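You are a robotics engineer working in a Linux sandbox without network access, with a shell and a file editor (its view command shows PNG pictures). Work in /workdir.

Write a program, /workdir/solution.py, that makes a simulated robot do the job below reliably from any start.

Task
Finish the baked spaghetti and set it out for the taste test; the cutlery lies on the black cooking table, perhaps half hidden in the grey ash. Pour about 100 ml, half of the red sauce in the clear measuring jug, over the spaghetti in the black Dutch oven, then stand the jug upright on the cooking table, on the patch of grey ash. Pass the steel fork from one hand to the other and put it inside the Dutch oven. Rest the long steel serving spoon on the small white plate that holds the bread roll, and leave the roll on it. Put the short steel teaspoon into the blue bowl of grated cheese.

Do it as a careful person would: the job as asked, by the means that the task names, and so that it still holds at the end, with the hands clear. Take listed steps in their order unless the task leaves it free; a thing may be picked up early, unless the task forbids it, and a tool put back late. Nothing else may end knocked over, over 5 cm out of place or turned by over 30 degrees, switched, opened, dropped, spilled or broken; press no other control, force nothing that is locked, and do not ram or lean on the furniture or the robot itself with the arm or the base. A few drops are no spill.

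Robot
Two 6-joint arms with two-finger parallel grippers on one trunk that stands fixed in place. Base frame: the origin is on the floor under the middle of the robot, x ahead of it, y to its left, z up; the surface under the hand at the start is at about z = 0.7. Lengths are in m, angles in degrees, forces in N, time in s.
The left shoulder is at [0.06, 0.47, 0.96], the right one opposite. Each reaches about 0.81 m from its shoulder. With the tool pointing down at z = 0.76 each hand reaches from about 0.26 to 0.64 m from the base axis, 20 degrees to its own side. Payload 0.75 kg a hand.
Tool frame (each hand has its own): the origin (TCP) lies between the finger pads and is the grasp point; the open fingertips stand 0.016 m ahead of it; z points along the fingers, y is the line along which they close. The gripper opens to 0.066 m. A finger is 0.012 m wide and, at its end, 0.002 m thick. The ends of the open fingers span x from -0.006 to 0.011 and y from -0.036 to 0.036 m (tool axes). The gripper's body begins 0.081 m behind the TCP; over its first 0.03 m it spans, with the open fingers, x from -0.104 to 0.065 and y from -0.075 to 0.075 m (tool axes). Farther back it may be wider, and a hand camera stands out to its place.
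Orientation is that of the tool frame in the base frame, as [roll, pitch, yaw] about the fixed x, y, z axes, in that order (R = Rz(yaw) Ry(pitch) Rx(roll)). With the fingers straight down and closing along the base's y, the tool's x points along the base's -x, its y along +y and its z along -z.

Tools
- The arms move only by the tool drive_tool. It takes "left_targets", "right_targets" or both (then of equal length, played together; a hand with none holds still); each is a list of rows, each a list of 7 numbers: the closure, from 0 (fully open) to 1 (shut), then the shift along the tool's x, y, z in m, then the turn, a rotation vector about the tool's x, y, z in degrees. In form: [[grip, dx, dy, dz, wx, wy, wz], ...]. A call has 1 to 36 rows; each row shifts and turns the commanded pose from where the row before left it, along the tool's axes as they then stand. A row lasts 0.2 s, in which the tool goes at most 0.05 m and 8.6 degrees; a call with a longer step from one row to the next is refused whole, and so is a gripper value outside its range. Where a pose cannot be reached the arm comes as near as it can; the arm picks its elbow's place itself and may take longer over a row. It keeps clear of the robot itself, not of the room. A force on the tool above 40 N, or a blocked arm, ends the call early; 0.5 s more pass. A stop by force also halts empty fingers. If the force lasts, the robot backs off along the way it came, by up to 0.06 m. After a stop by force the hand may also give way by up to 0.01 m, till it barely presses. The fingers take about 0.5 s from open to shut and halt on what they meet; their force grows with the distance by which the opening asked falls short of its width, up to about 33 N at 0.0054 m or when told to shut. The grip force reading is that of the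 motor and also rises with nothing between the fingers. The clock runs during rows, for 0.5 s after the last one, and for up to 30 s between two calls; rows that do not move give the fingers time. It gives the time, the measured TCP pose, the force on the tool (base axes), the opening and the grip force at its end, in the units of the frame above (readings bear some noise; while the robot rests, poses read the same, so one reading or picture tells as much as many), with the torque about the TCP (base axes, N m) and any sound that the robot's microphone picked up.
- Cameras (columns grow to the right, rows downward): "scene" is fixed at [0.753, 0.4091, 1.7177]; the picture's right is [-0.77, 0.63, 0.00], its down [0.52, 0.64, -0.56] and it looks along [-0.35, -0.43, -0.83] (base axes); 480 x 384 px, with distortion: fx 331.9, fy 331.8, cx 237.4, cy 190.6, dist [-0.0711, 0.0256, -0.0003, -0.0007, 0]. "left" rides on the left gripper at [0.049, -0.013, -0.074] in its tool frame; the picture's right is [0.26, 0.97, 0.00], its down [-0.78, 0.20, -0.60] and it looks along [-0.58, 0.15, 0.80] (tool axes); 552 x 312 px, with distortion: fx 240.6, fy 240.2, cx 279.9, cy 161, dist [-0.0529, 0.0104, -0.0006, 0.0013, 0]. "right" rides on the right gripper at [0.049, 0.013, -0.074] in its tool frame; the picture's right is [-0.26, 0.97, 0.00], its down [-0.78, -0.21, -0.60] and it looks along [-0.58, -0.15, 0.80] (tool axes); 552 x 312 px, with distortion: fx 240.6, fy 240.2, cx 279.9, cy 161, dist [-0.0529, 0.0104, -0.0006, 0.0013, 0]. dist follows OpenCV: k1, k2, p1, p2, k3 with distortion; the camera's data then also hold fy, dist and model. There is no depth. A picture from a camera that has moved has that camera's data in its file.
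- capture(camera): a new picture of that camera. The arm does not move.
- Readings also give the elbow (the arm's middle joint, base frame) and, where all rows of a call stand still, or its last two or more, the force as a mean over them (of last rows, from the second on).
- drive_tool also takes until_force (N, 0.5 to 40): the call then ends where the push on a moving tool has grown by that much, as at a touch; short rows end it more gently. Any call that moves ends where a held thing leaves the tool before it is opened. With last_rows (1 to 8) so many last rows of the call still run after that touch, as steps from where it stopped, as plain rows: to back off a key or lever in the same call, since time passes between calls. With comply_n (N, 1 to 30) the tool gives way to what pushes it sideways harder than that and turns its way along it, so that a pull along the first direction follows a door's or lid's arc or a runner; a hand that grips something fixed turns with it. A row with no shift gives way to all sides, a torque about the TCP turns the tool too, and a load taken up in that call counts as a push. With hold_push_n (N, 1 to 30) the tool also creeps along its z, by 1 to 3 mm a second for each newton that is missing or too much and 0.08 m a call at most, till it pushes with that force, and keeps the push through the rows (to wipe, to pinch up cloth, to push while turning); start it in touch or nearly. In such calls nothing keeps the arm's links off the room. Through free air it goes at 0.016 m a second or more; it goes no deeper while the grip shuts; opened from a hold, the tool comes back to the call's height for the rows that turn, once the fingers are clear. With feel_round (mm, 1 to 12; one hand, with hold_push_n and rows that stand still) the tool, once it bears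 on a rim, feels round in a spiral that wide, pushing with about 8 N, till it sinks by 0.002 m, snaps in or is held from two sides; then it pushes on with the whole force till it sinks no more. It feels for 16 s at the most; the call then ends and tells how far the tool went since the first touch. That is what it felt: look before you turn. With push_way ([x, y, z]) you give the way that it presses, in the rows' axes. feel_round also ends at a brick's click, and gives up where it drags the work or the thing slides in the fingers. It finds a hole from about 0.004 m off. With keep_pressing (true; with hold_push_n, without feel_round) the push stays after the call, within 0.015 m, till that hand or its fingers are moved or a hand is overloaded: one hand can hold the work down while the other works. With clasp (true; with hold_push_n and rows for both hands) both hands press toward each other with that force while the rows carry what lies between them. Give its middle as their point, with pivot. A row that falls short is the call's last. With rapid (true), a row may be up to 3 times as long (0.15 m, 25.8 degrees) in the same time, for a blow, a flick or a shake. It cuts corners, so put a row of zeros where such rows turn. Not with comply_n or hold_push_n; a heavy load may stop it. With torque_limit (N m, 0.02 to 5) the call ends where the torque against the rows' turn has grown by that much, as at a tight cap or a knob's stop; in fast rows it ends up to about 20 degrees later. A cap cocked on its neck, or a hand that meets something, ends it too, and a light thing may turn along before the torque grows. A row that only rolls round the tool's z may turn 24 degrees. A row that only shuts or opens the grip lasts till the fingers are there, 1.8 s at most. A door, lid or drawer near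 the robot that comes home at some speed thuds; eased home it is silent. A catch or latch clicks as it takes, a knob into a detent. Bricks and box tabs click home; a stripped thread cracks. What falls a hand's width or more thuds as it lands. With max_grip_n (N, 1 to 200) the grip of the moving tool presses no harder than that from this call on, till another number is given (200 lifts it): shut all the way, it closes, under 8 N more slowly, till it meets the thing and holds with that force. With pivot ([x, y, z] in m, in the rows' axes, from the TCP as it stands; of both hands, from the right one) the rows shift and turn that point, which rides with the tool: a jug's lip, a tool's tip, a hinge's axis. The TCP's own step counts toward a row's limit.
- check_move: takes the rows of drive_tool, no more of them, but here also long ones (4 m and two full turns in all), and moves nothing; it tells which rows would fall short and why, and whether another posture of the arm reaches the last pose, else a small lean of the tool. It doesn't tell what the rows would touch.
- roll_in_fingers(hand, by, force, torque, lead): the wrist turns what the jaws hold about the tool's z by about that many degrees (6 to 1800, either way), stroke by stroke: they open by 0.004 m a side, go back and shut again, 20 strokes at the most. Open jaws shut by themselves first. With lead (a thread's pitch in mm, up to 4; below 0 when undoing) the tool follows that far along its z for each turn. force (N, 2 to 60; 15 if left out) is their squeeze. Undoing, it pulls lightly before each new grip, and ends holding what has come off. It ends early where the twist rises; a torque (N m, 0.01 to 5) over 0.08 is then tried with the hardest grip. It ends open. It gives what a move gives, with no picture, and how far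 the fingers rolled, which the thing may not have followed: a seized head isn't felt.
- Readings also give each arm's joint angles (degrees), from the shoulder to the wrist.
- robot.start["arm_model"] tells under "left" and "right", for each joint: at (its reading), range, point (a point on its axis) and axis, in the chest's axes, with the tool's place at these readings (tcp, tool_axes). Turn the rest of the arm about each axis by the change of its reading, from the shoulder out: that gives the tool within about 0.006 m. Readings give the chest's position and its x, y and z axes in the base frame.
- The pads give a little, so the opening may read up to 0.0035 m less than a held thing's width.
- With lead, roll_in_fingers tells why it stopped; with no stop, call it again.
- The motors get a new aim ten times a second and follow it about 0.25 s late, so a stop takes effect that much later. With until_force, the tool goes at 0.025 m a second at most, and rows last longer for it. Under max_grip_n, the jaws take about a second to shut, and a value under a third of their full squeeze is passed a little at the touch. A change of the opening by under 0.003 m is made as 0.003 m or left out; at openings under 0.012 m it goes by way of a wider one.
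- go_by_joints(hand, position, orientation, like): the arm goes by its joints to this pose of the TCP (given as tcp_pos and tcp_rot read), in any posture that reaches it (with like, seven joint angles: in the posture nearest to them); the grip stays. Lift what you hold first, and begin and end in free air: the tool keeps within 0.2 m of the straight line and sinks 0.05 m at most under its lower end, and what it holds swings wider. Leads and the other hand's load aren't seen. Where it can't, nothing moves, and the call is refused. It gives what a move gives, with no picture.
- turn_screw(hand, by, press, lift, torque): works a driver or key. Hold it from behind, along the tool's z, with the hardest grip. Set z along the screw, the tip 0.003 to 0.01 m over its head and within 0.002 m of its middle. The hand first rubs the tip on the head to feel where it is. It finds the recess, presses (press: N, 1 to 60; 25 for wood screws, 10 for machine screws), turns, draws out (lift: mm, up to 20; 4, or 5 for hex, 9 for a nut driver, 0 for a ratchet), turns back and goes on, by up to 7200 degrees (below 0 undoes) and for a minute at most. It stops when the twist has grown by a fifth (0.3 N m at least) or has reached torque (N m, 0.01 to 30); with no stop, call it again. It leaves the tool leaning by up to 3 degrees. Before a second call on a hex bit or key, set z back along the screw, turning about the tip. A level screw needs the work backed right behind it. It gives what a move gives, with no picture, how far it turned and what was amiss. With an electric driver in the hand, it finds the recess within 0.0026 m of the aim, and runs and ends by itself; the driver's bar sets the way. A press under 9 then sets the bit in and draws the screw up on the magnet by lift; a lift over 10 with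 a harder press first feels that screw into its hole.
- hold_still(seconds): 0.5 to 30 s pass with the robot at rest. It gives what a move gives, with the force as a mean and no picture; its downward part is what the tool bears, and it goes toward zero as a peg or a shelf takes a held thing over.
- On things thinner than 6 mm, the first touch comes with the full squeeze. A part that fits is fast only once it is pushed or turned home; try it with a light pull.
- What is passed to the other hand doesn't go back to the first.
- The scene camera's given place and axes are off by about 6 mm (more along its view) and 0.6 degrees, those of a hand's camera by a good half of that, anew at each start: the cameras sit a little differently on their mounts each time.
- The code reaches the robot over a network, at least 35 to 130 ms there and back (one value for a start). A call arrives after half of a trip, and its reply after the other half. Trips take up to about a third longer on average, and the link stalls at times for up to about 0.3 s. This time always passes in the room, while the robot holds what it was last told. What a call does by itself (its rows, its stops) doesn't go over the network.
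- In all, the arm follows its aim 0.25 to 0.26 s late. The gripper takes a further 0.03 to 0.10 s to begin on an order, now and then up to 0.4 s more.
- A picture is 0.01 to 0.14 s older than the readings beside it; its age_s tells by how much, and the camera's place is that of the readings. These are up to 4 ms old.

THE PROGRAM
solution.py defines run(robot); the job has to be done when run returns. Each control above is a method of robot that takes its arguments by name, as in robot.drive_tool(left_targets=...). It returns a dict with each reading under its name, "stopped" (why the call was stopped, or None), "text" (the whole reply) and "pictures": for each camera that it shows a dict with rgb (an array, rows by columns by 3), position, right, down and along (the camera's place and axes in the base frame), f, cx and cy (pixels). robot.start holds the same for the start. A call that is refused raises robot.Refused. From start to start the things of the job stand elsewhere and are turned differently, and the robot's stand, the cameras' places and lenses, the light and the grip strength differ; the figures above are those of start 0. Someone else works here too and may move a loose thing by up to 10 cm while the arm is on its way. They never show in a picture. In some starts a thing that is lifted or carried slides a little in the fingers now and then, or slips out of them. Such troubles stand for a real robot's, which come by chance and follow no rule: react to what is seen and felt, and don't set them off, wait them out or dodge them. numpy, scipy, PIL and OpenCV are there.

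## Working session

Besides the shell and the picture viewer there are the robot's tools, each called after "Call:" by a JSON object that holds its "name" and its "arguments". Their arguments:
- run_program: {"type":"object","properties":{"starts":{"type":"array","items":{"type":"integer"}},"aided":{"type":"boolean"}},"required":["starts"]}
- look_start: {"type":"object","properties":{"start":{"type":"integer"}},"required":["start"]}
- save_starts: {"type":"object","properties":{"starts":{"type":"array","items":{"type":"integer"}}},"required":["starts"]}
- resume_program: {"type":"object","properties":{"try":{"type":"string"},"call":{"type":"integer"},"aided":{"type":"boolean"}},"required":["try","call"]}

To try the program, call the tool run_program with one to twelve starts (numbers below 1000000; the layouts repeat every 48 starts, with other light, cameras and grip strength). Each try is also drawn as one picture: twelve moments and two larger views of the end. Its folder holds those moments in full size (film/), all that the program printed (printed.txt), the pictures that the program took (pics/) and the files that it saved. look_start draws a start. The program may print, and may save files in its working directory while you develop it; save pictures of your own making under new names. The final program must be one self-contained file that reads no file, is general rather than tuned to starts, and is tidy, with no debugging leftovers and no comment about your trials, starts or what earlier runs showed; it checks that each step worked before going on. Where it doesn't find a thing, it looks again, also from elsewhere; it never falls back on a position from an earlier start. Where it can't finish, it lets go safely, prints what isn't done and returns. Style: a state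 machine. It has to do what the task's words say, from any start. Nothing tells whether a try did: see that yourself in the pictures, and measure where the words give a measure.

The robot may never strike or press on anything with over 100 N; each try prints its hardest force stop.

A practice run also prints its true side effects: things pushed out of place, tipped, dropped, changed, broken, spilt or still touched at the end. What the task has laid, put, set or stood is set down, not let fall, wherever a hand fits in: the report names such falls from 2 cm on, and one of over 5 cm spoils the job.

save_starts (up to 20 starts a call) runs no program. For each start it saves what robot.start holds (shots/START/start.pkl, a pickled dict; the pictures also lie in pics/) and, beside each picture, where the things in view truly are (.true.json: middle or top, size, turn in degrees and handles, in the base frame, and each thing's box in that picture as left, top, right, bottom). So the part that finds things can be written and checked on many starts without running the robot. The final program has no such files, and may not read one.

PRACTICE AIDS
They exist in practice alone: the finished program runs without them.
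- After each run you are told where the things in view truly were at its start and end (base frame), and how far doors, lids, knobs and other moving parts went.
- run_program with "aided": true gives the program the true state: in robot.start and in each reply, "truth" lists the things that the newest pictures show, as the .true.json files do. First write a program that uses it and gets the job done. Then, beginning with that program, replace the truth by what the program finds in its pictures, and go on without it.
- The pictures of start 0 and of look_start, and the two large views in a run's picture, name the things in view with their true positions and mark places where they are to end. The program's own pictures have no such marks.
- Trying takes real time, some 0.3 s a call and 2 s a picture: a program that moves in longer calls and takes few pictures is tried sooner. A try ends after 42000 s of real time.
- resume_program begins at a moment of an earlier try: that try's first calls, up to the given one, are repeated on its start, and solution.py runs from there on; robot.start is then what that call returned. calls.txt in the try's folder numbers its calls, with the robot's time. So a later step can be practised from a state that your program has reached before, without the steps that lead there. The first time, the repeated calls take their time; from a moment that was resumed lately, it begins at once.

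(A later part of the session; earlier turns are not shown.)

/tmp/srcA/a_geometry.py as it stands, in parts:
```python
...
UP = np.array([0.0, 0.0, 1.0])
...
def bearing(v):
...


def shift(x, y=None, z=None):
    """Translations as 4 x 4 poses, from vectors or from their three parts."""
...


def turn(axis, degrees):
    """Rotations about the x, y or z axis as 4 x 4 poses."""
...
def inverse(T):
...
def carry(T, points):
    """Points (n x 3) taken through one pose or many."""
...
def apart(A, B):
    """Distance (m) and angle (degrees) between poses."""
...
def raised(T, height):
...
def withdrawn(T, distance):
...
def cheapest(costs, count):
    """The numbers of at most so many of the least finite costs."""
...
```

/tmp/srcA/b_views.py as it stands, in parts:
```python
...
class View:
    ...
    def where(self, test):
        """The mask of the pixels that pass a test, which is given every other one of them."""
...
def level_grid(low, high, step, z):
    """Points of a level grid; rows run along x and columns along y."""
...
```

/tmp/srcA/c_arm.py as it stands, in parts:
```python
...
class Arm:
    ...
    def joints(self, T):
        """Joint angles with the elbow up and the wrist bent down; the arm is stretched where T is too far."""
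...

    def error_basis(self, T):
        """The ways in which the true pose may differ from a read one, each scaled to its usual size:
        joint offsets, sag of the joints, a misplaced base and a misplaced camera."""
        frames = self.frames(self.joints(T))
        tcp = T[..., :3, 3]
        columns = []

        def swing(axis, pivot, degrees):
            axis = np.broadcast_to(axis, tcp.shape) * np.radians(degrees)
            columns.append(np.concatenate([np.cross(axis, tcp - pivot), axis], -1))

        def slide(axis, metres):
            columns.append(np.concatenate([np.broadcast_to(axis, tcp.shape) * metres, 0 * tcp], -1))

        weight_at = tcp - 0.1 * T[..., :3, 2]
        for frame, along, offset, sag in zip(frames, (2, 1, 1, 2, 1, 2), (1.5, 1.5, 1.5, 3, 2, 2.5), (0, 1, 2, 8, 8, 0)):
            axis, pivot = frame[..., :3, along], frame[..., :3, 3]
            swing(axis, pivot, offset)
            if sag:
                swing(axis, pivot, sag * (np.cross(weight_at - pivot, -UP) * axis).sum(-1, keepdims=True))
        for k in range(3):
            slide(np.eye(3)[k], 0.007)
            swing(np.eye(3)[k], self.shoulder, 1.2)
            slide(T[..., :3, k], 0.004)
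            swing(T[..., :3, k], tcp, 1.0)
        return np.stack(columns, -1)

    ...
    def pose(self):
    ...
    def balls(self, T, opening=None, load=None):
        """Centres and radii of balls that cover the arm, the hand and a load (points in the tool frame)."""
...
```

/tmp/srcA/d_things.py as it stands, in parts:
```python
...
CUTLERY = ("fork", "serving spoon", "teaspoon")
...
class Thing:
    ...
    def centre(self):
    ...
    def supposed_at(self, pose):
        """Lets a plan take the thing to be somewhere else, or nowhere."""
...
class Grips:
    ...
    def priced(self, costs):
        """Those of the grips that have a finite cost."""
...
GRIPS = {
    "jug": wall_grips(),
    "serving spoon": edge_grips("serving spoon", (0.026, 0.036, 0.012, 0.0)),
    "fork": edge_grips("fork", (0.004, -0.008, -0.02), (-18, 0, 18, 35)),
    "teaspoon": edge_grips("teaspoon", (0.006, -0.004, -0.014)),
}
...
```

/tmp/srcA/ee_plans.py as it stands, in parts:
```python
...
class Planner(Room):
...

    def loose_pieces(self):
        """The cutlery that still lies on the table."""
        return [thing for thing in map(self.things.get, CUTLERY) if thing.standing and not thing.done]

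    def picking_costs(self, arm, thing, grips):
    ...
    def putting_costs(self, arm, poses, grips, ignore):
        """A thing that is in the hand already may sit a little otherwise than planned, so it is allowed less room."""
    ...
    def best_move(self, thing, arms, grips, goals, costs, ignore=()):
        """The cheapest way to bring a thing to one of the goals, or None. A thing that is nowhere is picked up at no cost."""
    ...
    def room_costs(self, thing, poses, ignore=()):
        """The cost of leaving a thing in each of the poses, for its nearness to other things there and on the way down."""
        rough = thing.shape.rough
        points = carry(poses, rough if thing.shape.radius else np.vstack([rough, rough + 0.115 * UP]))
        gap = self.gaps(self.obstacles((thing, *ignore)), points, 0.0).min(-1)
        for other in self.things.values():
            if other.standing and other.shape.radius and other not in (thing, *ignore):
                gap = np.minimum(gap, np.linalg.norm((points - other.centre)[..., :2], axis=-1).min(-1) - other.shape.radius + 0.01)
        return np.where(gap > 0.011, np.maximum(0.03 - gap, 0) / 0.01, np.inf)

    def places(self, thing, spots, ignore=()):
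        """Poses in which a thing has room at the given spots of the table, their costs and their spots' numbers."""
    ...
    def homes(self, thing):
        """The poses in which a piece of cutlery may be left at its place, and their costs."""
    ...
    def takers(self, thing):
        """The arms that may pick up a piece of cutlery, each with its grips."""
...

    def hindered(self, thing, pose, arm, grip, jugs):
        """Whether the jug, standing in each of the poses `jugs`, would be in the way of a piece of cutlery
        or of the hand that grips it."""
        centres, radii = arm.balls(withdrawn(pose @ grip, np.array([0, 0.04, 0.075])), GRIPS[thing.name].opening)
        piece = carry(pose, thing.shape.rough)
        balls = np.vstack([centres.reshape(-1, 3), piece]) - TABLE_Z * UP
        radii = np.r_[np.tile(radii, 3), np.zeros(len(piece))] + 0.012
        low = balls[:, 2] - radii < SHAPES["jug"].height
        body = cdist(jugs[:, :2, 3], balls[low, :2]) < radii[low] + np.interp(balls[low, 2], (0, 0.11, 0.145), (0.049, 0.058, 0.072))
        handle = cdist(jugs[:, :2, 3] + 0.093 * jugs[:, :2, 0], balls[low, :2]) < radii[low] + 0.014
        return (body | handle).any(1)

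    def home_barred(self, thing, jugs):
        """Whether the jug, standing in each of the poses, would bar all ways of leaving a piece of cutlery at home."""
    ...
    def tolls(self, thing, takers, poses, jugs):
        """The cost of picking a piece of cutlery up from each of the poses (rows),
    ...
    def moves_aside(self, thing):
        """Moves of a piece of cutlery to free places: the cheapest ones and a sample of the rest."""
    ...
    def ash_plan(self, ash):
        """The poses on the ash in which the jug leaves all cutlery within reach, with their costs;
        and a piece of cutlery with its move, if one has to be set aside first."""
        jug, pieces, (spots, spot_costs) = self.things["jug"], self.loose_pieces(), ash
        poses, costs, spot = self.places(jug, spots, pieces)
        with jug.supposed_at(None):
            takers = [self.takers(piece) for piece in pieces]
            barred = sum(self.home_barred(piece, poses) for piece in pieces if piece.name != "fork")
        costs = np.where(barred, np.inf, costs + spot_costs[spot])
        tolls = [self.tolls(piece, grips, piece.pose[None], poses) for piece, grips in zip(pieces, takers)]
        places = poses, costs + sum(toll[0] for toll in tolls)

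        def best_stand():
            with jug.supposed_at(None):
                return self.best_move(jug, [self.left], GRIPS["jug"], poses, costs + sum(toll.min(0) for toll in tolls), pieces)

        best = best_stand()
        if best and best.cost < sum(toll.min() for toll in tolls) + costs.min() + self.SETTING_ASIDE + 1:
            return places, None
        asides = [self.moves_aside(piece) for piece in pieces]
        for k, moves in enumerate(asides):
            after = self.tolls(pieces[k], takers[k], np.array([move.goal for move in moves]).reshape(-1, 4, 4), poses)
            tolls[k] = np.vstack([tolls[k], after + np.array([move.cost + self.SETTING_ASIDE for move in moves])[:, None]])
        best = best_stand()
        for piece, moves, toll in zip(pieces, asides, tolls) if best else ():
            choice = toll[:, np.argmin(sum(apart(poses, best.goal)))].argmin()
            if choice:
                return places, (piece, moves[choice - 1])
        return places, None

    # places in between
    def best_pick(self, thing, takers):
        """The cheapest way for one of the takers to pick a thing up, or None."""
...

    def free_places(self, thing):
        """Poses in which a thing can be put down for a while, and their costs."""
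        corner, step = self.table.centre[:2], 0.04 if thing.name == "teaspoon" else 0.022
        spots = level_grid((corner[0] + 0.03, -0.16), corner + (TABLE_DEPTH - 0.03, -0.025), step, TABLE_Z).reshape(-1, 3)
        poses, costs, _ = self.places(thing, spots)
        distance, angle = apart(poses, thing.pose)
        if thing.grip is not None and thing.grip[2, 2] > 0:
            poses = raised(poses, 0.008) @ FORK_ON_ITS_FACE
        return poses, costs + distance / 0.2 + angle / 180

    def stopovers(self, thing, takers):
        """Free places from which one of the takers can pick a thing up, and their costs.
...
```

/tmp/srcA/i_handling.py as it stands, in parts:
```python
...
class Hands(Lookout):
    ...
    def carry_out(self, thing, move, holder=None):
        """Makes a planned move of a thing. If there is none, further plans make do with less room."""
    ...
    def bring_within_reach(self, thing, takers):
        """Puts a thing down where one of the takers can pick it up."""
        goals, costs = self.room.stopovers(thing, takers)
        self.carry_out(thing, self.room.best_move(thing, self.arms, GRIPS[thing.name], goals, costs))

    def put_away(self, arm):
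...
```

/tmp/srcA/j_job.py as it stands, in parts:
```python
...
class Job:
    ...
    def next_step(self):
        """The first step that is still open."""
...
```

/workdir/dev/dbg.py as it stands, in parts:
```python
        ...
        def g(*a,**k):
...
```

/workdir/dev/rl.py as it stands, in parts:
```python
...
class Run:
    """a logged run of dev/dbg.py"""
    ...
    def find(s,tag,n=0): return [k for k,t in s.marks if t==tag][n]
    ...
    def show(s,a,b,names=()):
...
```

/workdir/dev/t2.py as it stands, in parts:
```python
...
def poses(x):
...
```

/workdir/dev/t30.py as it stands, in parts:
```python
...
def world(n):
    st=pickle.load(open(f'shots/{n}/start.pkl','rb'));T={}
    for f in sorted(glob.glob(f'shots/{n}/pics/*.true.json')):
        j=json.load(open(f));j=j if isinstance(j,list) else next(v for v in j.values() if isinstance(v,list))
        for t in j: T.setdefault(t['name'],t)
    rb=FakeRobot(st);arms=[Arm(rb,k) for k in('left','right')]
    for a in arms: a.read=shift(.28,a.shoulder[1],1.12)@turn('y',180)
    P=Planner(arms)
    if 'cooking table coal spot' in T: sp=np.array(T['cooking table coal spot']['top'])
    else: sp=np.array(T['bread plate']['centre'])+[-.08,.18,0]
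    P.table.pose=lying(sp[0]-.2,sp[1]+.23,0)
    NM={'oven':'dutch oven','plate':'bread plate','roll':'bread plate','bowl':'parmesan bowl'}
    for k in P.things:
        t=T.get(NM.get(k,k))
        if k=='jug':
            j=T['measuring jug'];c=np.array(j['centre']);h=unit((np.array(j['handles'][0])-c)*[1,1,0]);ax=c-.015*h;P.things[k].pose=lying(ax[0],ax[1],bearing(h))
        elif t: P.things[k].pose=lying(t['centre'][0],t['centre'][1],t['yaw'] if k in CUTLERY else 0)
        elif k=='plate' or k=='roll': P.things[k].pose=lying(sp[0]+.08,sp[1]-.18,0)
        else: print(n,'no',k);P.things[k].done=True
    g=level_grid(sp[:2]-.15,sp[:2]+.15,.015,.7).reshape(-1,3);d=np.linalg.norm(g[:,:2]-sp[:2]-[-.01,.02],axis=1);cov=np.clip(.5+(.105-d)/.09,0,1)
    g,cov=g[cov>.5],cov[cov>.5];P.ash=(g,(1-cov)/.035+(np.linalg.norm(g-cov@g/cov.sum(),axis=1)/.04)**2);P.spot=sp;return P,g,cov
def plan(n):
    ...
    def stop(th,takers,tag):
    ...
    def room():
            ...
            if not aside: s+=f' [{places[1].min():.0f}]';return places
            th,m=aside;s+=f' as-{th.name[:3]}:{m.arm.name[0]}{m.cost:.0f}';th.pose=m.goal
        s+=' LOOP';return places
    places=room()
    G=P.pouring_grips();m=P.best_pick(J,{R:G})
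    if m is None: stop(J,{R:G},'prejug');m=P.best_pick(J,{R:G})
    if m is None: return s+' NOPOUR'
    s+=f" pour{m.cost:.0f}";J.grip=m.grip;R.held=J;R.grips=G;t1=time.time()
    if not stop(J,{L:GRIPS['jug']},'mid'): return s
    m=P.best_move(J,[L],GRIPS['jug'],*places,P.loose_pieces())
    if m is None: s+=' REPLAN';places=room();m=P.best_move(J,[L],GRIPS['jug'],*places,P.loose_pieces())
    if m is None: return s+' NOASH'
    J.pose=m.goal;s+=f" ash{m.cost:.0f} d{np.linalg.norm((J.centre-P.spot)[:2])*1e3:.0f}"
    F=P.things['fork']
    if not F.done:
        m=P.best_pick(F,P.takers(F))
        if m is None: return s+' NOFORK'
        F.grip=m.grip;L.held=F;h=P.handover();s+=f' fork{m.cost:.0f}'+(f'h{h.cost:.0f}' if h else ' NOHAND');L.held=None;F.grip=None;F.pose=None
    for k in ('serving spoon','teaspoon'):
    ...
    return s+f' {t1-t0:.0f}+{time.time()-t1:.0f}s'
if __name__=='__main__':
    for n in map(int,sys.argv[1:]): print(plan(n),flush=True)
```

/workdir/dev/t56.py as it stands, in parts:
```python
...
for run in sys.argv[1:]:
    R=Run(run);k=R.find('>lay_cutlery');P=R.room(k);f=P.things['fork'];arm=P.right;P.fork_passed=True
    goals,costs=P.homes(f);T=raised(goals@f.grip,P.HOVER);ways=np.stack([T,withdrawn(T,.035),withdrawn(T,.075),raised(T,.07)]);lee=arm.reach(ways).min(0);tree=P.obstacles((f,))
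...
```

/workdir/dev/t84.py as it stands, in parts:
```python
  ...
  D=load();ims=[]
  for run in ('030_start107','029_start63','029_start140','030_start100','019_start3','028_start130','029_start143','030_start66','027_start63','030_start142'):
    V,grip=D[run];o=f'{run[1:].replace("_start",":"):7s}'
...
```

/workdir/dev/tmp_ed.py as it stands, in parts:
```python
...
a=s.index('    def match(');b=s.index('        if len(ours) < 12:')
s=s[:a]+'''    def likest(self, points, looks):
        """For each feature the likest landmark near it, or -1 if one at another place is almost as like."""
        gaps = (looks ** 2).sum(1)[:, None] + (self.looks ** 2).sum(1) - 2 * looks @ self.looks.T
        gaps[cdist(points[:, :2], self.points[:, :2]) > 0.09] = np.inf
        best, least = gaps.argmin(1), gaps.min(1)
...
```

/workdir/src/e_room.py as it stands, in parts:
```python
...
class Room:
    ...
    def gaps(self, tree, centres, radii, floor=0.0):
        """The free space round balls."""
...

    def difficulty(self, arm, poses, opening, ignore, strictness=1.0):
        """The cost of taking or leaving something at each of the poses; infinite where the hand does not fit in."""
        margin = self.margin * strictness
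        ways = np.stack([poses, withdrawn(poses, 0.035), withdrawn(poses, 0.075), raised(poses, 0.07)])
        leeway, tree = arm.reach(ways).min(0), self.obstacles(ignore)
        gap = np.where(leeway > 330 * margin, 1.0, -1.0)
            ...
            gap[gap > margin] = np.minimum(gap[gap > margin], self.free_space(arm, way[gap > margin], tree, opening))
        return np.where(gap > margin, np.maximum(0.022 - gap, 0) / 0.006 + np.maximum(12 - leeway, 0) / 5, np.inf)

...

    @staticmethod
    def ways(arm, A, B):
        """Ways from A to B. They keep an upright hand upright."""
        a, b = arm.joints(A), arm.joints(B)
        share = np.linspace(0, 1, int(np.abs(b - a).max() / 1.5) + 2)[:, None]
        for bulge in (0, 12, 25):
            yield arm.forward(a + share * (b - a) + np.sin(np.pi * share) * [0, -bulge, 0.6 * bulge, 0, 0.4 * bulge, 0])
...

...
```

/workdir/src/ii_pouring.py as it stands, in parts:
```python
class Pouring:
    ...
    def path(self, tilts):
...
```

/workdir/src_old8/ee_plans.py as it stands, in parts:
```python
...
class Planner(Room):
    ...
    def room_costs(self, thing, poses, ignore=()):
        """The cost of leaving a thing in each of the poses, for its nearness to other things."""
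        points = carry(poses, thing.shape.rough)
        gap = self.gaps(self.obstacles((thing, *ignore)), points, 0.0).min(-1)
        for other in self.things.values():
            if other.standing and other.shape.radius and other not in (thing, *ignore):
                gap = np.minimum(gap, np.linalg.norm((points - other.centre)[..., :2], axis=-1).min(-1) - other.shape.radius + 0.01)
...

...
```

```bash
cd /workdir && export OMP_NUM_THREADS=1 OPENBLAS_NUM_THREADS=1; head -12 dev/lib.py; cat > /tmp/h.py <<'E'
import sys;sys.path.insert(0,'/workdir/dev')
from t30 import *
for n in (11,13,28,47,9):
    P,_,_=world(n);t=P.things['teaspoon'];h,c=P.homes(t)
    with P.things['jug'].supposed_at(None):
        print(n,np.round(P.things['bowl'].centre*1e3),round(P.wall*1e3),len(h),np.round(bearing(h[:,:3,0])).astype(int),{a.name:len(g.costs) for a,g in P.takers(t).items()},{a.name:len(g.costs) for a,g in P.takers(P.things['serving spoon']).items()})
E
python3 /tmp/h.py; SRC=/workdir/src_old8 python3 /tmp/h.py; diff src_old8/e_room.py src/e_room.py | head -30
```

```text
import sys,pickle,json,time,glob,os; sys.path.insert(0,'/workdir/dev')
import os;SRC=os.environ.get('SRC','/workdir/src')
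for f in [SRC+'/head.py']+sorted(glob.glob(SRC+'/[a-y]*_*.py')): exec(compile(open(f).read(),f,'exec'))
from mont import mont
np.set_printoptions(precision=1,suppress=True,linewidth=220)
class FakeRobot:
    def __init__(s,start): s.start=start
def load_log(run):
    run=(glob.glob(f'/workdir/runs/{run}')+glob.glob(f'/workdir/runs/{run}*'))[0]
    return pickle.load(open(f'{run}/log.pkl','rb'))
def load_views(run,locate=True):
    log=load_log(run);rb=FakeRobot(log[0][2])
11 [592. 355. 700.] 640 12 [  75   75   90   90  105  105 -105 -105  -90  -90  -75  -75] {'left': 0, 'right': 0} {'left': 22, 'right': 21}
13 [542. 242. 700.] 590 12 [  75   75   90   90  105  105 -105 -105  -90  -90  -75  -75] {'left': 0, 'right': 0} {'left': 38, 'right': 38}
28 [644. 304. 700.] 690 12 [  75   75   90   90  105  105 -105 -105  -90  -90  -75  -75] {'left': 0, 'right': 0} {'left': 0, 'right': 22}
47 [595. 245. 700.] 640 12 [  75   75   90   90  105  105 -105 -105  -90  -90  -75  -75] {'left': 0, 'right': 0} {'left': 22, 'right': 23}
9 [628. 302. 700.] 690 19 [  60   60   75   75   90   90  105  105  120 -120 -120 -105 -105  -90  -90  -75  -75  -60  -60] {'left': 18, 'right': 0} {'left': 0, 'right': 21}
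11 [592. 355. 700.] 640 30 [   0    0   15   15   30   30   45   45   60   60   75   75   90   90  105  105 -105 -105  -90  -90  -75  -75  -60  -60  -45  -45  -30  -30  -15  -15] {'left': 5, 'right': 0} {'left': 24, 'right': 21}
13 [542. 242. 700.] 590 30 [   0    0   15   15   30   30   45   45   60   60   75   75   90   90  105  105 -105 -105  -90  -90  -75  -75  -60  -60  -45  -45  -30  -30  -15  -15] {'left': 5, 'right': 0} {'left': 39, 'right': 38}
28 [644. 304. 700.] 690 30 [   0    0   15   15   30   30   45   45   60   60   75   75   90   90  105  105 -105 -105  -90  -90  -75  -75  -60  -60  -45  -45  -30  -30  -15  -15] {'left': 4, 'right': 0} {'left': 0, 'right': 22}
47 [595. 245. 700.] 640 30 [   0    0   15   15   30   30   45   45   60   60   75   75   90   90  105  105 -105 -105  -90  -90  -75  -75  -60  -60  -45  -45  -30  -30  -15  -15] {'left': 4, 'right': 0} {'left': 24, 'right': 23}
9 [628. 302. 700.] 690 33 [   0    0   15   15   30   30   45   45   60   60   75   75   90   90  105  105  120 -120 -120 -105 -105  -90  -90  -75  -75  -60  -60  -45  -45  -30  -30  -15  -15] {'left': 20, 'right': 0} {'left': 0, 'right': 21}
34a35,39
>     def inset(self, points):
>         """How far points lie within the near and the left edge of the table."""
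>         local = carry(inverse(self.table.pose), points)
>         return np.minimum(local[..., 0], -local[..., 1])
> 
87,89c92,94
<         """The cost of a path: its length, and more where it comes near things or sweeps along low. The jug, which is
<         the one tall thing that is light, is carried low instead. The cost is infinite if the arm cannot follow
<         the path or has less room than `least`."""
---
>         """The cost of a path: its length, and more where it comes near things. An empty hand should not sweep along low;
>         a load should stay low and well over the table. The cost is infinite if the arm cannot follow the path
>         or has less room than `least`."""
96,98c101,104
<         cost = lengths @ (1 + (np.maximum(0.04 - gaps[1:], 0) / 0.005) ** 2)
<         if arm.held is self.things["jug"]:
<             return cost + lengths @ (heights.min(1) - TABLE_Z) / 0.015
---
>         cost = lengths @ (1 + (np.maximum(0.04 - gaps[1:], 0) / (0.0025 if arm.held else 0.005)) ** 2)
>         if arm.held:
>             drops = heights.min(1) - TABLE_Z
>             return cost + lengths @ (drops / 0.025 + np.maximum(0.03 + drops / 2 - self.inset(path[1:, :3, 3]), 0) / 0.008)
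104c110,111
<         aims = shift(np.vstack([np.zeros(3), 0.3 * rise * heading(np.arange(0, 360, 60))]) + rise * UP) @ pose
---
>         slopes = np.vstack([np.zeros(3), 0.3 * heading(np.arange(0, 360, 60)), 0.8 * heading(np.array([-90, -45, 0]))])
>         aims = shift(rise * (UP + slopes)) @ pose
```

```bash
cd /workdir && export OMP_NUM_THREADS=1 OPENBLAS_NUM_THREADS=1; python3 - <<'E'
import sys
sys.path.insert(0,'dev'); from ed import sub
sub('src/ee_plans.py',
('''        rough = thing.shape.rough
        points = carry(poses, rough if thing.shape.radius else np.vstack([rough, rough + 0.115 * UP]))
''','''        points = carry(poses, thing.shape.rough)
        if thing.name in CUTLERY:
            points = np.concatenate([points, points + 0.115 * UP], -2)
'''),
('''    def hindered(self, thing''','''    def standing_grips(self, poses, costs):
        """The grips by which the left hand can stand the jug in one of the poses."""
        grips, ignore = GRIPS["jug"], (self.things["jug"], *self.loose_pieces())
        order = cheapest(costs, 150)
        endings = costs[order] + self.putting_costs(self.left, poses[order] @ grips.poses[:, None], grips, ignore)
        return grips.priced(endings.min(1, initial=np.inf))

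    def hindered(self, thing'''))
sub('src/c_arm.py',
('''    def error_basis(self, T):''','''    def strain(self, T):
        """A cost for a nearly stretched arm, whose joints' friction reads as a large force."""
        return np.maximum(52 - self.joints(T)[..., 2], 0) / 5

    def error_basis(self, T):'''))
sub('src/e_room.py',
("        return np.where(gap > margin, np.maximum(0.022 - gap, 0) / 0.006 + np.maximum(12 - leeway, 0) / 5, np.inf)",
 "        costs = np.maximum(0.022 - gap, 0) / 0.006 + np.maximum(np.maximum(12 - leeway, 0) / 5, arm.strain(ways[-1]))\n        return np.where(gap > margin, costs, np.inf)"),
("        cost = lengths @ (1 + (np.maximum(0.04 - gaps[1:], 0) / (0.0025 if arm.held else 0.005)) ** 2)\n",
 "        nearness = np.maximum(0.04 - gaps[1:], 0) / (0.0025 if arm.held else 0.005)\n        cost = lengths @ (1 + nearness ** 2 + 8 * arm.strain(path[1:]) ** 2)\n"))
E
sed -n '/def stand_jug/,/def take_fork/p' src/j_job.py
```

```text
    def stand_jug(self):
        """Only the left hand reaches the ash; the right one leaves the jug for it between the arms."""
        move = self.room.best_move(self.jug, [self.left], GRIPS["jug"], *self.ash_places, self.room.loose_pieces())
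        if move is None:
            if self.right.held is not self.jug:
                self.ash_places = None
            self.hands.bring_within_reach(self.jug, {self.left: GRIPS["jug"]})
        else:
            self.hands.carry_out(self.jug, move)
            self.jug.done = True
        return self.next_step()

    def take_fork(self):
```

```bash
cd /workdir && export OMP_NUM_THREADS=1 OPENBLAS_NUM_THREADS=1; python3 - <<'E'
import sys
sys.path.insert(0,'dev'); from ed import sub
sub('src/ee_plans.py',
("np.where(gap > 0.011, np.maximum(0.03 - gap, 0) / 0.01, np.inf)","np.where(gap > 0.005 + self.margin, np.maximum(0.03 - gap, 0) / 0.01, np.inf)"),
('''        """The grips by which the left hand can stand the jug in one of the poses."""
        grips, ignore = GRIPS["jug"], (self.things["jug"], *self.loose_pieces())
        order = cheapest(costs, 150)
        endings = costs[order] + self.putting_costs(self.left, poses[order] @ grips.poses[:, None], grips, ignore)
        return grips.priced(endings.min(1, initial=np.inf))
''','''        """The grips by which the left hand can stand the jug in one of the cheapest poses that allow it."""
        grips, ignore = GRIPS["jug"], (self.things["jug"], *self.loose_pieces())
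        order, endings = cheapest(costs, len(costs)), np.full(len(grips.costs), np.inf)
        for part in np.array_split(order, len(order) // 60 + 1):
            if len(part) and np.isfinite(endings).sum() < 8:
                totals = costs[part] + self.putting_costs(self.left, poses[part] @ grips.poses[:, None], grips, ignore)
                endings = np.minimum(endings, totals.min(1))
        return grips.priced(endings)
'''))
sub('src/j_job.py',
('''        if move is None:
            if self.right.held is not self.jug:
                self.ash_places = None
            self.hands.bring_within_reach(self.jug, {self.left: GRIPS["jug"]})
        else:
            self.hands.carry_out(self.jug, move)
            self.jug.done = True
        return self.next_step()
''','''        if move is None:
            grips = self.room.standing_grips(*self.ash_places)
            if not len(grips.costs):
                self.ash_places = None
            self.hands.bring_within_reach(self.jug, {self.left: grips})
        else:
            self.hands.carry_out(self.jug, move)
            self.jug.done = True
        return self.next_step()
'''))
sub('dev/t30.py',
("    if not stop(J,{L:GRIPS['jug']},'mid'): return s\n","    t2=time.time();SG=P.standing_grips(*places);s+=f' sg{len(SG.costs)}:{time.time()-t2:.1f}s'\n    if not stop(J,{L:SG},'mid'): return s\n    s+=f' e{R.joints(raised(J.pose@m.grip,.07))[2]:.0f}'\n"),
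("""    J.pose=m.goal;s+=f" ash""","""    s+=f' e{L.joints(raised(J.pose@m.grip,.07))[2]:.0f}/{L.joints(raised(m.goal@m.grip,.07))[2]:.0f}'\n    J.pose=m.goal;s+=f" ash"""))
E
(timeout 575 python3 dev/t30.py $(seq 0 23) > /tmp/t30c.txt 2>&1 & timeout 575 python3 dev/t30.py $(seq 24 47) > /tmp/t30d.txt 2>&1; wait); cat /tmp/t30c.txt /tmp/t30d.txt | cut -c1-130
```

```text
 0 as-ser:l2 [7] pour2 sg32:0.1s mid:r7 e88 e58/107 ash7 d34 fork1h4 ser:l5 tea:l1 14+2s
 1 as-ser:l0 as-tea:l1 [7] pour3 sg32:0.0s mid:r7 e78 e72/74 ash7 d34 fork1h4 ser:l6 tea:l3 19+2s
 2 as-ser:l1 [8] pour2 sg32:0.1s mid:r8 e85 e53/57 ash8 d34 fork0h4 ser:l5 tea:l0 11+2s
 3 as-for:l3 [6] pour3 sg32:0.0s mid:r6 e78 e72/57 ash6 d21 fork0h4 ser:l6 tea:l1 12+2s
 4 [11] pour1 sg32:0.0s mid:r11 e74 e69/58 ash11 d64 fork0h3 ser:l7 tea:l1 8+2s
 5 as-tea:l1 [6] pour3 sg32:0.1s mid:r6 e78 e72/54 ash6 d34 fork0h3 ser:l6 tea:l2 14+2s
 6 as-tea:l1 [8] pour2 sg31:0.0s mid:r8 e70 e62/56 ash8 d21 fork0h3 ser:l8 tea:l3 9+2s
 7 as-ser:l1 [7] pour3 sg26:0.0s mid:r7 e79 e68/54 ash7 d30 fork0h3 ser:l5 tea:l1 11+2s
 8 as-ser:l6 [9] pour2 sg32:0.1s mid:r10 e82 e56/71 ash9 d54 fork0h3 ser:r7 tea:l0 8+2s
 9 [inf] pour2 sg0:0.0s mid:NONE
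10 [9] pour5 sg32:0.1s mid:r9 e58 e74/58 ash9 d42 fork0h3 ser:l6 tea:l2 1+2s
11 as-ser:l0 [9] pour3 sg32:0.1s mid:r9 e78 e68/59 ash9 d34 fork0h3 ser:l4 tea:l4 11+2s
12 as-for:l2 as-tea:l1 [8] pour1 sg32:0.0s mid:r8 e74 e69/54 ash8 d34 fork1h3 via:l12 ser:l6 tea:l2 15+3s
13 as-ser:l2 as-tea:l1 [9] pour4 sg32:0.1s mid:r10 e58 e65/88 ash9 d34 fork1h4 via:l7 ser:r4 tea:l3 21+3s
14 as-ser:l0 [6] pour3 sg32:0.1s mid:r6 e66 e54/78 ash6 d34 fork1h4 ser:l4 tea:l0 13+2s
15 as-ser:l1 as-tea:l3 [8] prejug:l2 pour2 sg32:0.1s mid:r8 e56 e78/71 ash8 d34 fork1h4 ser:l5 tea:l2 23+2s
16 [12] pour2 sg32:0.0s mid:r12 e60 e57/65 ash12 d54 fork1h4 ser:l4 via:l4 tea:l3 13+3s
17 as-ser:l2 [inf] prejug:l10 pour2 sg0:0.0s mid:NONE
18 as-ser:l3 [20] pour3 sg32:0.0s mid:r20 e71 e79/57 ash20 d75 fork0h4 via:l8 ser:l7 tea:l2 7+3s
19 as-ser:l1 [9] prejug:l2 pour2 sg32:0.1s mid:r9 e55 e55/60 ash9 d21 fork1h4 ser:l4 tea:l3 14+2s
20 as-tea:l1 [8] pour3 sg32:0.0s mid:r8 e64 e85/99 ash8 d45 fork2h4 ser:l5 tea:l3 12+2s
21 as-tea:l1 [8] pour3 sg32:0.0s mid:r8 e64 e85/103 ash8 d34 fork1h4 ser:l5 tea:l1 13+2s
22 as-for:l0 [9] pour2 sg32:0.1s mid:r9 e64 e86/55 ash9 d64 fork0h3 ser:l4 tea:l1 13+2s
23 as-ser:l4 [10] pour2 sg32:0.0s mid:r13 e99 e40/57 ash13 d76 fork1h3 ser:r5 tea:l4 10+2s
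24 [13] pour3 sg31:0.0s mid:r13 e91 e56/56 ash13 d42 fork2h3 ser:l6 tea:l6 1+2s
25 [10] pour3 sg32:0.0s mid:r11 e91 e55/66 ash10 d21 fork0h3 ser:l7 tea:l6 1+2s
26 as-tea:l1 [7] pour2 sg32:0.0s mid:r7 e74 e69/54 ash7 d34 fork0h3 via:l11 ser:l5 tea:l1 8+3s
27 as-ser:l0 [11] pour4 sg32:0.1s mid:r11 e54 e90/85 ash11 d42 fork0h4 ser:l7 tea:l3 14+2s
28 as-ser:l4 as-tea:l0 [10] pour2 sg32:0.1s mid:r12 e99 e40/79 ash12 d15 fork0h3 ser:r7 tea:l6 12+2s
29 as-ser:l2 [8] pour3 sg32:0.0s mid:r8 e64 e85/84 ash8 d0 fork1h4 via:l9 ser:l3 via:l5 tea:l2 12+4s
30 as-tea:l1 [8] pour2 sg32:0.1s mid:r8 e60 e57/81 ash8 d34 fork1h4 ser:l5 tea:l1 13+2s
31 as-tea:l0 [9] prejug:l2 pour2 sg32:0.0s mid:r10 e52 e52/83 ash9 d30 fork0h3 ser:l7 tea:l5 8+2s
32 as-tea:l1 [6] pour2 sg32:0.0s mid:r6 e83 e55/82 ash6 d30 fork0h4 ser:l6 tea:l2 12+2s
33 [13] prejug:l2 pour2 sg32:0.1s mid:r13 e58 e68/65 ash13 d76 fork0h3 ser:l7 tea:l4 2+2s
34 as-tea:l0 [6] pour3 sg32:0.1s mid:r6 e64 e85/63 ash6 d34 fork1h4 ser:l5 tea:l3 15+2s
35 as-ser:l0 [10] pour3 sg29:0.0s mid:r10 e78 e68/53 ash10 d47 fork1h3 ser:l4 tea:l3 12+2s
36 as-ser:l0 as-tea:l1 [6] prejug:l2 pour2 sg32:0.1s mid:r6 e60 e78/59 ash6 d21 fork0h3 ser:l4 tea:l1 23+2s
37 as-tea:l1 [9] pour3 sg32:0.0s mid:r10 e71 e78/96 ash9 d21 fork0h4 ser:l8 tea:l2 11+2s
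38 as-tea:l1 [9] pour3 sg32:0.0s mid:r10 e71 e78/66 ash9 d34 fork0h4 ser:l9 tea:l4 10+2s
39 as-ser:l6 [inf] pour1 sg0:0.0s mid:NONE
40 as-tea:l1 [7] pour4 sg32:0.0s mid:r7 e60 e57/78 ash7 d34 fork0h4 ser:l8 tea:l2 11+2s
41 as-tea:l1 [6] prejug:l2 pour2 sg32:0.1s mid:r6 e57 e63/71 ash6 d47 fork0h3 ser:l4 tea:l3 13+2s
42 as-ser:l0 [13] pour2 sg32:0.1s mid:r13 e74 e64/55 ash13 d34 fork0h3 ser:l8 tea:l5 7+2s
43 as-ser:l0 as-tea:l2 [8] pour2 sg32:0.0s mid:r8 e88 e61/111 ash8 d54 fork1h4 ser:l7 tea:l1 18+2s
44 as-tea:l2 [9] prejug:l2 pour2 sg32:0.1s mid:r9 e60 e57/85 ash9 d62 fork1h3 ser:l4 tea:l2 14+2s
45 as-tea:l3 [8] pour3 sg32:0.1s mid:r9 e64 e85/122 ash8 d75 fork1h4 ser:l5 tea:l2 11+2s
46 [9] pour2 sg32:0.1s mid:r10 e58 e80/76 ash9 d54 fork0h3 ser:l6 tea:l2 1+2s
47 as-tea:l1 [9] pour3 sg32:0.0s mid:r9 e78 e72/74 ash9 d34 fork1h4 via:NONE NO serving spoon tea:l4 10+3s
```

```bash
cd /workdir && export OMP_NUM_THREADS=1 OPENBLAS_NUM_THREADS=1; cat > /tmp/h.py <<'E'
import sys;sys.path.insert(0,'/workdir/dev')
from t30 import *
for n in (9,17,39,47):
    P,_,_=world(n);t=P.things['serving spoon'];jug=P.things['jug']
    print(n,'oven',np.round(P.things['oven'].centre[:2]*1e3),'plate',np.round(P.things['plate'].centre[:2]*1e3),'wall',round(P.wall*1e3),'spoon',np.round(t.centre[:2]*1e3))
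    pieces=P.loose_pieces();poses,costs,spot=P.places(jug,P.ash[0],pieces)
    with jug.supposed_at(None):
        h,c=P.homes(t);print('  homes',np.round(bearing(h[:,:3,0])).astype(int))
        takers=[P.takers(p) for p in pieces]
        bar=[P.home_barred(p,poses).sum() for p in pieces[1:]]
    print('  ',len(poses),'barred',bar,[({a.name[0]:len(g.costs) for a,g in tk.items()},int(np.isfinite(P.tolls(p,tk,p.pose[None],poses)).sum())) for p,tk in zip(pieces,takers)])
E
python3 /tmp/h.py; SRC=/workdir/src_old8 python3 /tmp/h.py
```

```text
9 oven [ 458. -394.] plate [580. -50.] wall 690 spoon [460.  60.]
  homes [  15   30   45   60   75   90   90  105  105  120  135 -135 -120 -105  -90  -90  -75  -60  -45  -30  -15]
   1594 barred [np.int64(27), np.int64(19)] [({'l': 24}, 1226), ({'l': 0, 'r': 21}, 0), ({'l': 20, 'r': 0}, 566)]
17 oven [ 377. -380.] plate [480.   0.] wall 590 spoon [455. 157.]
  homes [  15   30   45   60   75   90   90  105  105  120  135 -135 -120 -105  -90  -90  -75  -60  -45  -30  -15]
   1341 barred [np.int64(0), np.int64(19)] [({'l': 24}, 609), ({'l': 39, 'r': 39}, 154), ({'l': 29, 'r': 0}, 975)]
39 oven [ 524. -327.] plate [580.   0.] wall 690 spoon [460. 110.]
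  homes [  15   30   45   60   75   90  105  135 -135 -105  -90  -90  -75  -60  -45  -30  -15]
   915 barred [np.int64(59), np.int64(105)] [({'l': 24}, 383), ({'l': 5, 'r': 3}, 198), ({'l': 29, 'r': 0}, 271)]
47 oven [ 456. -348.] plate [530.   0.] wall 640 spoon [410. 110.]
  homes [  15   30   45   60   75   90  105  120  135 -135 -120 -105  -90  -90  -75  -60  -45  -30  -15]
   1311 barred [np.int64(19), np.int64(259)] [({'l': 24}, 989), ({'l': 22, 'r': 23}, 346), ({'l': 4, 'r': 0}, 0)]
9 oven [ 458. -394.] plate [580. -50.] wall 690 spoon [460.  60.]
  homes [  15   30   45   60   75   90   90  105  105  120  135 -135 -120 -105  -90  -90  -75  -60  -45  -30  -15]
   1594 barred [np.int64(27), np.int64(19)] [({'l': 24}, 1226), ({'l': 0, 'r': 21}, 0), ({'l': 20, 'r': 0}, 566)]
17 oven [ 377. -380.] plate [480.   0.] wall 590 spoon [455. 157.]
  homes [  15   30   45   60   75   90   90  105  105  120  135 -135 -120 -105  -90  -90  -75  -60  -45  -30  -15]
   1341 barred [np.int64(0), np.int64(19)] [({'l': 24}, 609), ({'l': 39, 'r': 39}, 154), ({'l': 29, 'r': 0}, 975)]
39 oven [ 524. -327.] plate [580.   0.] wall 690 spoon [460. 110.]
  homes [  15   30   45   60   75   90   90  105  105  120  135 -135 -105  -90  -90  -75  -60  -45  -30  -15]
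   915 barred [np.int64(59), np.int64(105)] [({'l': 24}, 383), ({'l': 8, 'r': 3}, 198), ({'l': 29, 'r': 0}, 271)]
47 oven [ 456. -348.] plate [530.   0.] wall 640 spoon [410. 110.]
  homes [  15   30   45   60   75   90   90  105  105  120  135 -135 -120 -105  -90  -90  -75  -60  -45  -30  -15]
   1311 barred [np.int64(19), np.int64(259)] [({'l': 24}, 989), ({'l': 24, 'r': 23}, 346), ({'l': 4, 'r': 0}, 0)]
```

```bash
cd /workdir && export OMP_NUM_THREADS=1 OPENBLAS_NUM_THREADS=1; sed -i "s/SG=P.standing_grips(\*places);/SG=P.standing_grips(*places) if hasattr(P,'standing_grips') else GRIPS['jug'];/" dev/t30.py; SRC=/workdir/src_old8 python3 dev/t30.py 9 17 39 47
```

```text
 9 [inf] pour2 sg32:0.0s mid:r1 e80 REPLAN as-ser:l4 [8] e40/71 ash8 d34 fork0h3 ser:r5 tea:l2 8+11s
17 as-ser:l0 [9] prejug:l2 pour2 sg32:0.0s mid:r0 e95 e45/120 ash9 d67 fork1h4 ser:l3 tea:l3 13+2s
39 as-ser:l3 as-tea:l1 [6] pour1 sg32:0.0s mid:r0 e74 e67/56 ash6 d30 fork0h3 via:l8 ser:l5 via:l4 tea:l2 14+3s
47 as-tea:l1 [8] pour3 sg32:0.0s mid:r0 e78 e72/104 ash8 d34 fork1h4 ser:l8 tea:l4 9+2s
```

```bash
cd /workdir && export OMP_NUM_THREADS=1 OPENBLAS_NUM_THREADS=1; cat > /tmp/h.py <<'E'
import sys;sys.path.insert(0,'/workdir/dev')
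from t30 import *
def pz(T): return np.r_[np.round(T[:2,3]*1e3),np.round(bearing(T[:3,0]))].astype(int)
for n in (17,39,47):
    P,_,_=world(n);t=P.things['serving spoon'];jug=P.things['jug'];print('==',n,{k[:4]:pz(t.pose) for k,t in P.things.items()})
    for it in range(4):
        pieces=P.loose_pieces();places,aside=P.ash_plan(P.ash);poses=places[0]
        with jug.supposed_at(None): takers=[P.takers(p) for p in pieces]
        print('  ',np.isfinite(places[1]).sum(),[({a.name[0]:len(g.costs) for a,g in tk.items()},int(np.isfinite(P.tolls(p,tk,p.pose[None],poses)).sum()),len(P.moves_aside(p))) for p,tk in zip(pieces,takers)])
        if not aside: break
        th,m=aside;th.pose=m.goal;print('   aside',th.name,pz(m.goal))
    if n==47:
        with jug.supposed_at(None): b=P.best_move(jug,[P.left],GRIPS['jug'],*places,pieces)
        jug.pose=b.goal;print(pz(b.goal),len(P.homes(t)[0]),{a.name:(len(g.costs),np.isfinite(P.picking_costs(a,t,g)).sum(),np.isfinite(P.picking_costs(a,t,GRIPS[t.name])).sum()) for a,g in P.takers(t).items()})
E
python3 /tmp/h.py
```

```text
== 17 {'oven': array([ 377, -380,    0]), 'plat': array([480,   0,   0]), 'roll': array([480,   0,   0]), 'bowl': array([514, 314,   0]), 'jug': array([ 287,  -18, -148]), 'serv': array([455, 157,   4]), 'fork': array([398, 312,  95]), 'teas': array([ 246,  289, -114])}
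   3 [({'l': 24}, 609, 142), ({'l': 39, 'r': 39}, 154, 157), ({'l': 29, 'r': 0}, 975, 92)]
   aside serving spoon [296 214  60]
   0 [({'l': 24}, 0, 0), ({'l': 39, 'r': 39}, 401, 155), ({'l': 29, 'r': 0}, 975, 92)]
== 39 {'oven': array([ 524, -327,    0]), 'plat': array([580,   0,   0]), 'roll': array([580,   0,   0]), 'bowl': array([601, 212,   0]), 'jug': array([380, -30, 180]), 'serv': array([460, 110,   0]), 'fork': array([392, 322,  -5]), 'teas': array([363, 235, -14])}
   0 [({'l': 24}, 383, 161), ({'l': 5, 'r': 3}, 198, 119), ({'l': 29, 'r': 0}, 271, 142)]
   aside serving spoon [462 368 180]
   0 [({'l': 24}, 0, 0), ({'l': 5, 'r': 3}, 663, 119), ({'l': 29, 'r': 0}, 271, 138)]
== 47 {'oven': array([ 456, -348,    0]), 'plat': array([530,   0,   0]), 'roll': array([530,   0,   0]), 'bowl': array([595, 245,   0]), 'jug': array([330, -30, 180]), 'serv': array([410, 110,   0]), 'fork': array([ 320,  363, -180]), 'teas': array([356, 243, -31])}
   0 [({'l': 24}, 989, 156), ({'l': 22, 'r': 23}, 346, 162), ({'l': 4, 'r': 0}, 0, 137)]
   aside teaspoon [320 240 -75]
   28 [({'l': 24}, 989, 160), ({'l': 22, 'r': 23}, 346, 175), ({'l': 4, 'r': 0}, 639, 150)]
[435 210  60] 18 {'left': (20, np.int64(0), np.int64(0)), 'right': (22, np.int64(0), np.int64(0))}
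```

```bash
cd /workdir && export OMP_NUM_THREADS=1 OPENBLAS_NUM_THREADS=1; python3 - <<'E'
import sys
sys.path.insert(0,'dev'); from ed import sub
sub('src/e_room.py',
('''    def difficulty(self, arm''','''    @staticmethod
    def ways_out(poses):
        """The poses, and those through which a hand leaves them."""
        return np.stack([poses, withdrawn(poses, 0.035), withdrawn(poses, 0.075), raised(poses, 0.07)])

    def difficulty(self, arm'''),
('''        margin = self.margin * strictness
        ways = np.stack([poses, withdrawn(poses, 0.035), withdrawn(poses, 0.075), raised(poses, 0.07)])
''','''        margin, ways = self.margin * strictness, self.ways_out(poses)
'''))
sub('src/ee_plans.py',
("arm.balls(withdrawn(pose @ grip, np.array([0, 0.04, 0.075])), GRIPS[thing.name].opening)","arm.balls(self.ways_out(pose @ grip), GRIPS[thing.name].opening)"),
("np.r_[np.tile(radii, 3), np.zeros(len(piece))] + 0.012","np.r_[np.tile(radii, len(centres)), np.zeros(len(piece))] + 0.006 + self.margin"),
('''        """Poses in which a thing can be put down for a while, and their costs."""''',
 '''        """Poses in which a thing can be put down for a while, and their costs. They leave room to grip the loose cutlery."""'''),
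('''        distance, angle = apart(poses, thing.pose)
        if thing.grip is not None''','''        for piece in set(self.loose_pieces()) - {thing}:
            gap = np.linalg.norm(carry(poses, thing.shape.rough) - piece.centre, axis=-1).min(-1)
            costs += np.where(gap > 0.028 + self.margin, np.maximum(0.05 - gap, 0) / 0.01, np.inf)
        distance, angle = apart(poses, thing.pose)
        if thing.grip is not None'''),
('''    def free_places(self, thing):''','''    def clearing_move(self):
        """A piece of cutlery that keeps the hands from another one, with the move that sets it aside; or None."""
        for thing in self.loose_pieces():
            takers = dict.fromkeys([self.left] if thing.name == "fork" and not self.fork_passed else self.arms, GRIPS[thing.name])
            for piece in () if self.best_pick(thing, takers) else set(self.loose_pieces()) - {thing}:
                with piece.supposed_at(None):
                    freed = self.best_pick(thing, takers)
                move = freed and self.best_move(piece, self.arms, GRIPS[piece.name], *self.free_places(piece))
                if move:
                    return piece, move
        return None

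    def free_places(self, thing):'''))
sub('src/i_handling.py',
('''        """Puts a thing down where one of the takers can pick it up."""
        goals, costs = self.room.stopovers(thing, takers)
        self.carry_out(thing, self.room.best_move(thing, self.arms, GRIPS[thing.name], goals, costs))
''','''        """Puts a thing down where one of the takers can pick it up, or else clears away what keeps the hands from it."""
        move = self.room.best_move(thing, self.arms, GRIPS[thing.name], *self.room.stopovers(thing, takers))
        self.carry_out(*(move is None and self.room.clearing_move() or (thing, move)))
'''))
sub('src/ee_plans.py',
('''        jug, pieces, (spots, spot_costs) = self.things["jug"], self.loose_pieces(), ash
''','''        jug, pieces, (spots, spot_costs) = self.things["jug"], self.loose_pieces(), ash
'''),
('''                return places, (piece, moves[choice - 1])
        return places, None
''','''                return places, (piece, moves[choice - 1])
        return places, None if best else self.clearing_move()
'''))
E
sed -n '/^class Thing/,/^class Grips/p' src/d_things.py; sed -n '/^class Shape/,/^class Thing/p' src/d_things.py | grep -n "rough"
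```

```text
class Thing:
    """A thing of the job. `pose` is None until it is found; while it is held, `grip` is the tool's pose in its frame.
    `misses` counts the grasps that failed in a row, and `absences` the searches.
    It is `done` once it has been put at its place, and `checked` once it has been seen there."""

    def __init__(self, name):
        self.name, self.shape = name, SHAPES[name]
        self.pose = self.grip = self.last_seen = None
        self.strength, self.misses, self.absences = 1.0, 0, 0
        self.done = self.checked = False

    @property
    def centre(self):
        return self.pose[:3, 3]

    @property
    def standing(self):
        """Whether it rests at a known place."""
        return self.pose is not None and self.grip is None

    @property
    def lost(self):
        return self.absences > 1

    def points(self):
        return carry(self.pose, self.shape.surface)

    def forget(self):
        self.last_seen, self.pose, self.done = self.centre, None, False

    @contextlib.contextmanager
    def supposed_at(self, pose):
        """Lets a plan take the thing to be somewhere else, or nowhere."""
        real = self.pose
        self.pose = pose
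        try:
            yield
        finally:
            self.pose = real


def lying(x, y, yaw):
    """Poses of things that stand or lie on the table."""
    return shift(x, y, TABLE_Z) @ turn("z", yaw)


class Grips:
13:        self.rough = thinned(surface, 3 * step)
```

```bash
cd /workdir && export OMP_NUM_THREADS=1 OPENBLAS_NUM_THREADS=1; python3 - <<'E'
import sys
sys.path.insert(0,'dev'); from ed import sub
sub('src/ee_plans.py',
('''    def loose_pieces(self):
        """The cutlery that still lies on the table."""
        return [thing for thing in map(self.things.get, CUTLERY) if thing.standing and not thing.done]
''','''    def loose_pieces(self, but=None):
        """The cutlery that still lies on the table."""
        return [thing for thing in map(self.things.get, CUTLERY) if thing.standing and not thing.done and thing is not but]
'''),
("        for piece in set(self.loose_pieces()) - {thing}:\n","        for piece in self.loose_pieces(but=thing):\n"),
("else set(self.loose_pieces()) - {thing}:","else self.loose_pieces(but=thing):"))
sub('src/i_handling.py',
("        self.carry_out(*(move is None and self.room.clearing_move() or (thing, move)))\n",
 "        aside = None if move else self.room.clearing_move()\n        self.carry_out(*(aside or (thing, move)))\n"))
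sub('dev/t30.py',
("    if not stop(J,{L:SG},'mid'): return s\n","    if not len(SG.costs): s+=' replan';P.margin/=2;places=room();SG=P.standing_grips(*places)\n    if not stop(J,{L:SG},'mid'): return s\n"),
("if __name__=='__main__':\n","NOISE=float(os.environ.get('NOISE',0));rng=np.random.default_rng(int(os.environ.get('SEED',0)))\nif __name__=='__main__':\n"),
("    g=level_grid(sp[:2]-.15","""    for t in [P.table,*P.things.values()]:
        if t.pose is not None and NOISE: t.pose=shift(*rng.normal(0,NOISE,2),0)@t.pose@turn('z',rng.normal(0,NOISE*300*(t.name!='table')))
    if os.environ.get('MOVE'):
        t=P.things[list(CUTLERY)[rng.integers(3)]];poses,_,_=P.places(t,level_grid(t.centre[:2]-.08,t.centre[:2]+.08,.02,.7).reshape(-1,3));poses=poses[apart(poses,t.pose)[1]<50]
        if len(poses): t.pose=poses[rng.integers(len(poses))]
    g=level_grid(sp[:2]-.15"""))
E
(NOISE=0.002 timeout 575 python3 dev/t30.py $(seq 0 23) > /tmp/t30c.txt 2>&1 & NOISE=0.002 timeout 575 python3 dev/t30.py $(seq 24 47) > /tmp/t30d.txt 2>&1; wait); cat /tmp/t30c.txt /tmp/t30d.txt | wc -l; cat /tmp/t30c.txt /tmp/t30d.txt | grep -E "NO|LOOP|inf|PLAN|plan|Error| e[34][0-9]|/[34]" | cut -c1-150
```

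```text
48
 9 [inf] pour2 sg0:0.0s replan as-ser:l3 [7] mid:r18 e71 e62/70 ash7 d34 fork0h3 ser:r6 tea:l2 7+11s
23 as-ser:l5 [10] pour2 sg32:0.0s mid:r13 e99 e40/57 ash12 d76 fork1h3 ser:r5 tea:l4 9+2s
42 [inf] pour2 sg0:0.0s replan as-ser:l0 [13] mid:r13 e74 e64/61 ash13 d21 fork0h3 ser:l8 tea:l5 4+9s
```

```bash
cd /workdir && export OMP_NUM_THREADS=1 OPENBLAS_NUM_THREADS=1; (MOVE=1 SEED=1 NOISE=0.002 nohup python3 dev/t30.py $(seq 0 47) > /tmp/t30e.txt 2>&1 &) ; cd dev; python3 - <<'E'
from rl import *
for run in ('030_start141','030_start122','030_start66'):
    R=Run(run);k=R.find('>lay_cutlery');k2=R.find('<lay_cutlery');print(run)
    for j in range(k,k2+4):
        n,a,r=R.log[j]
        if n=='mark':
            if r['tag']=='>let_go':
                p,g,_=r['things']['fork'];print('  goal',np.round(p[:3,3]*1e3),'held',np.round((r['pose'][1]@inverse(g))[:3,3]*1e3),'tool',np.round(r['pose'][1][:3,3]*1e3),'grip',np.round(g[:3,3]*1e3),np.round(g[:3,2],2))
            continue
        R.show(j,j+1,('fork',))
E
```

```text
030_start141
209 driv l 29 [ 280  466 1125] [10 -1  8] 0.0278  
210 driv r 36 [ 419 -190  899] [-12  -7   0] 0.007  
211 driv r 7 [ 487 -252  891] [-12  -7   0] 0.007  
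212 cap r 1 fork[ 444 -257  876]t174y179.0
214 cap s 0 fork[ 444 -257  876]t174y179.0
216 driv r 5 [ 490 -252  858] [2 1 4] 0.007  
217 driv r 3 [ 488 -250  854] [3 3 4] 0.007  
218 driv r 6 [ 490 -250  840] [-1  2  5] 0.007  
  goal [ 439. -257.  810.] held [ 438. -256.  811.] tool [ 483. -256.  812.] grip [-44.   0.   2.] [-0.1  0.   1. ]
220 driv r 1 [ 490 -251  840] [1 2 5] 0.0221  
221 driv r 8 [ 472 -250  915] [ 0 -1 -9] 0.0221  
227 cap r 1 fork[ 451 -260  795]t173y179.0
030_start122
218 driv l 32 [ 272  480 1126] [ 2 -1 -7] 0.0278  
219 driv r 25 [ 535 -354  891] [4 1 6] 0.0039  
220 cap r 0 fork[ 487 -358  890]t176y-180.0
222 cap s 0 fork[ 487 -358  890]t176y-180.0
224 driv r 8 [ 536 -354  831] [5 0 6] 0.0039  
225 driv r 7 [ 536 -353  816] [4 0 6] 0.0039  
  goal [ 483. -364.  810.] held [ 483. -363.  811.] tool [ 527. -363.  811.] grip [-44.   0.   3.] [-0.1  0.   1. ]
227 driv r 1 [ 536 -353  815] [5 0 8] 0.0218  
228 driv r 8 [ 523 -353  897] [  1   0 -10] 0.0221  
234 cap r 0 fork[ 486 -357  794]t172y179.0
030_start66
228 driv l 16 [ 274  470 1126] [ 2  0 -7] 0.0279  
229 driv r 36 [ 396 -200  917] [ 2  3 -8] 0.0066  
230 driv r 9 [ 447 -288  890] [3 3 6] 0.0066  
231 cap r 1 fork[ 404 -291  879]t176y-180.0
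233 cap s 0 fork[ 404 -291  878]t177y-180.0
235 driv r 6 [ 444 -279  850] [4 1 6] 0.0066  
236 driv r 7 [ 446 -280  835] [4 3 6] 0.0066  
  goal [ 398. -289.  810.] held [ 399. -289.  811.] tool [ 443. -289.  811.] grip [-44.   0.   3.] [-0.1  0.   1. ]
238 driv r 1 [ 446 -281  834] [4 2 5] 0.0216  
239 driv r 8 [ 431 -280  907] [ -1  -3 -10] 0.0216  
245 cap r 0 fork[ 411 -282  799]t178y178.0
```

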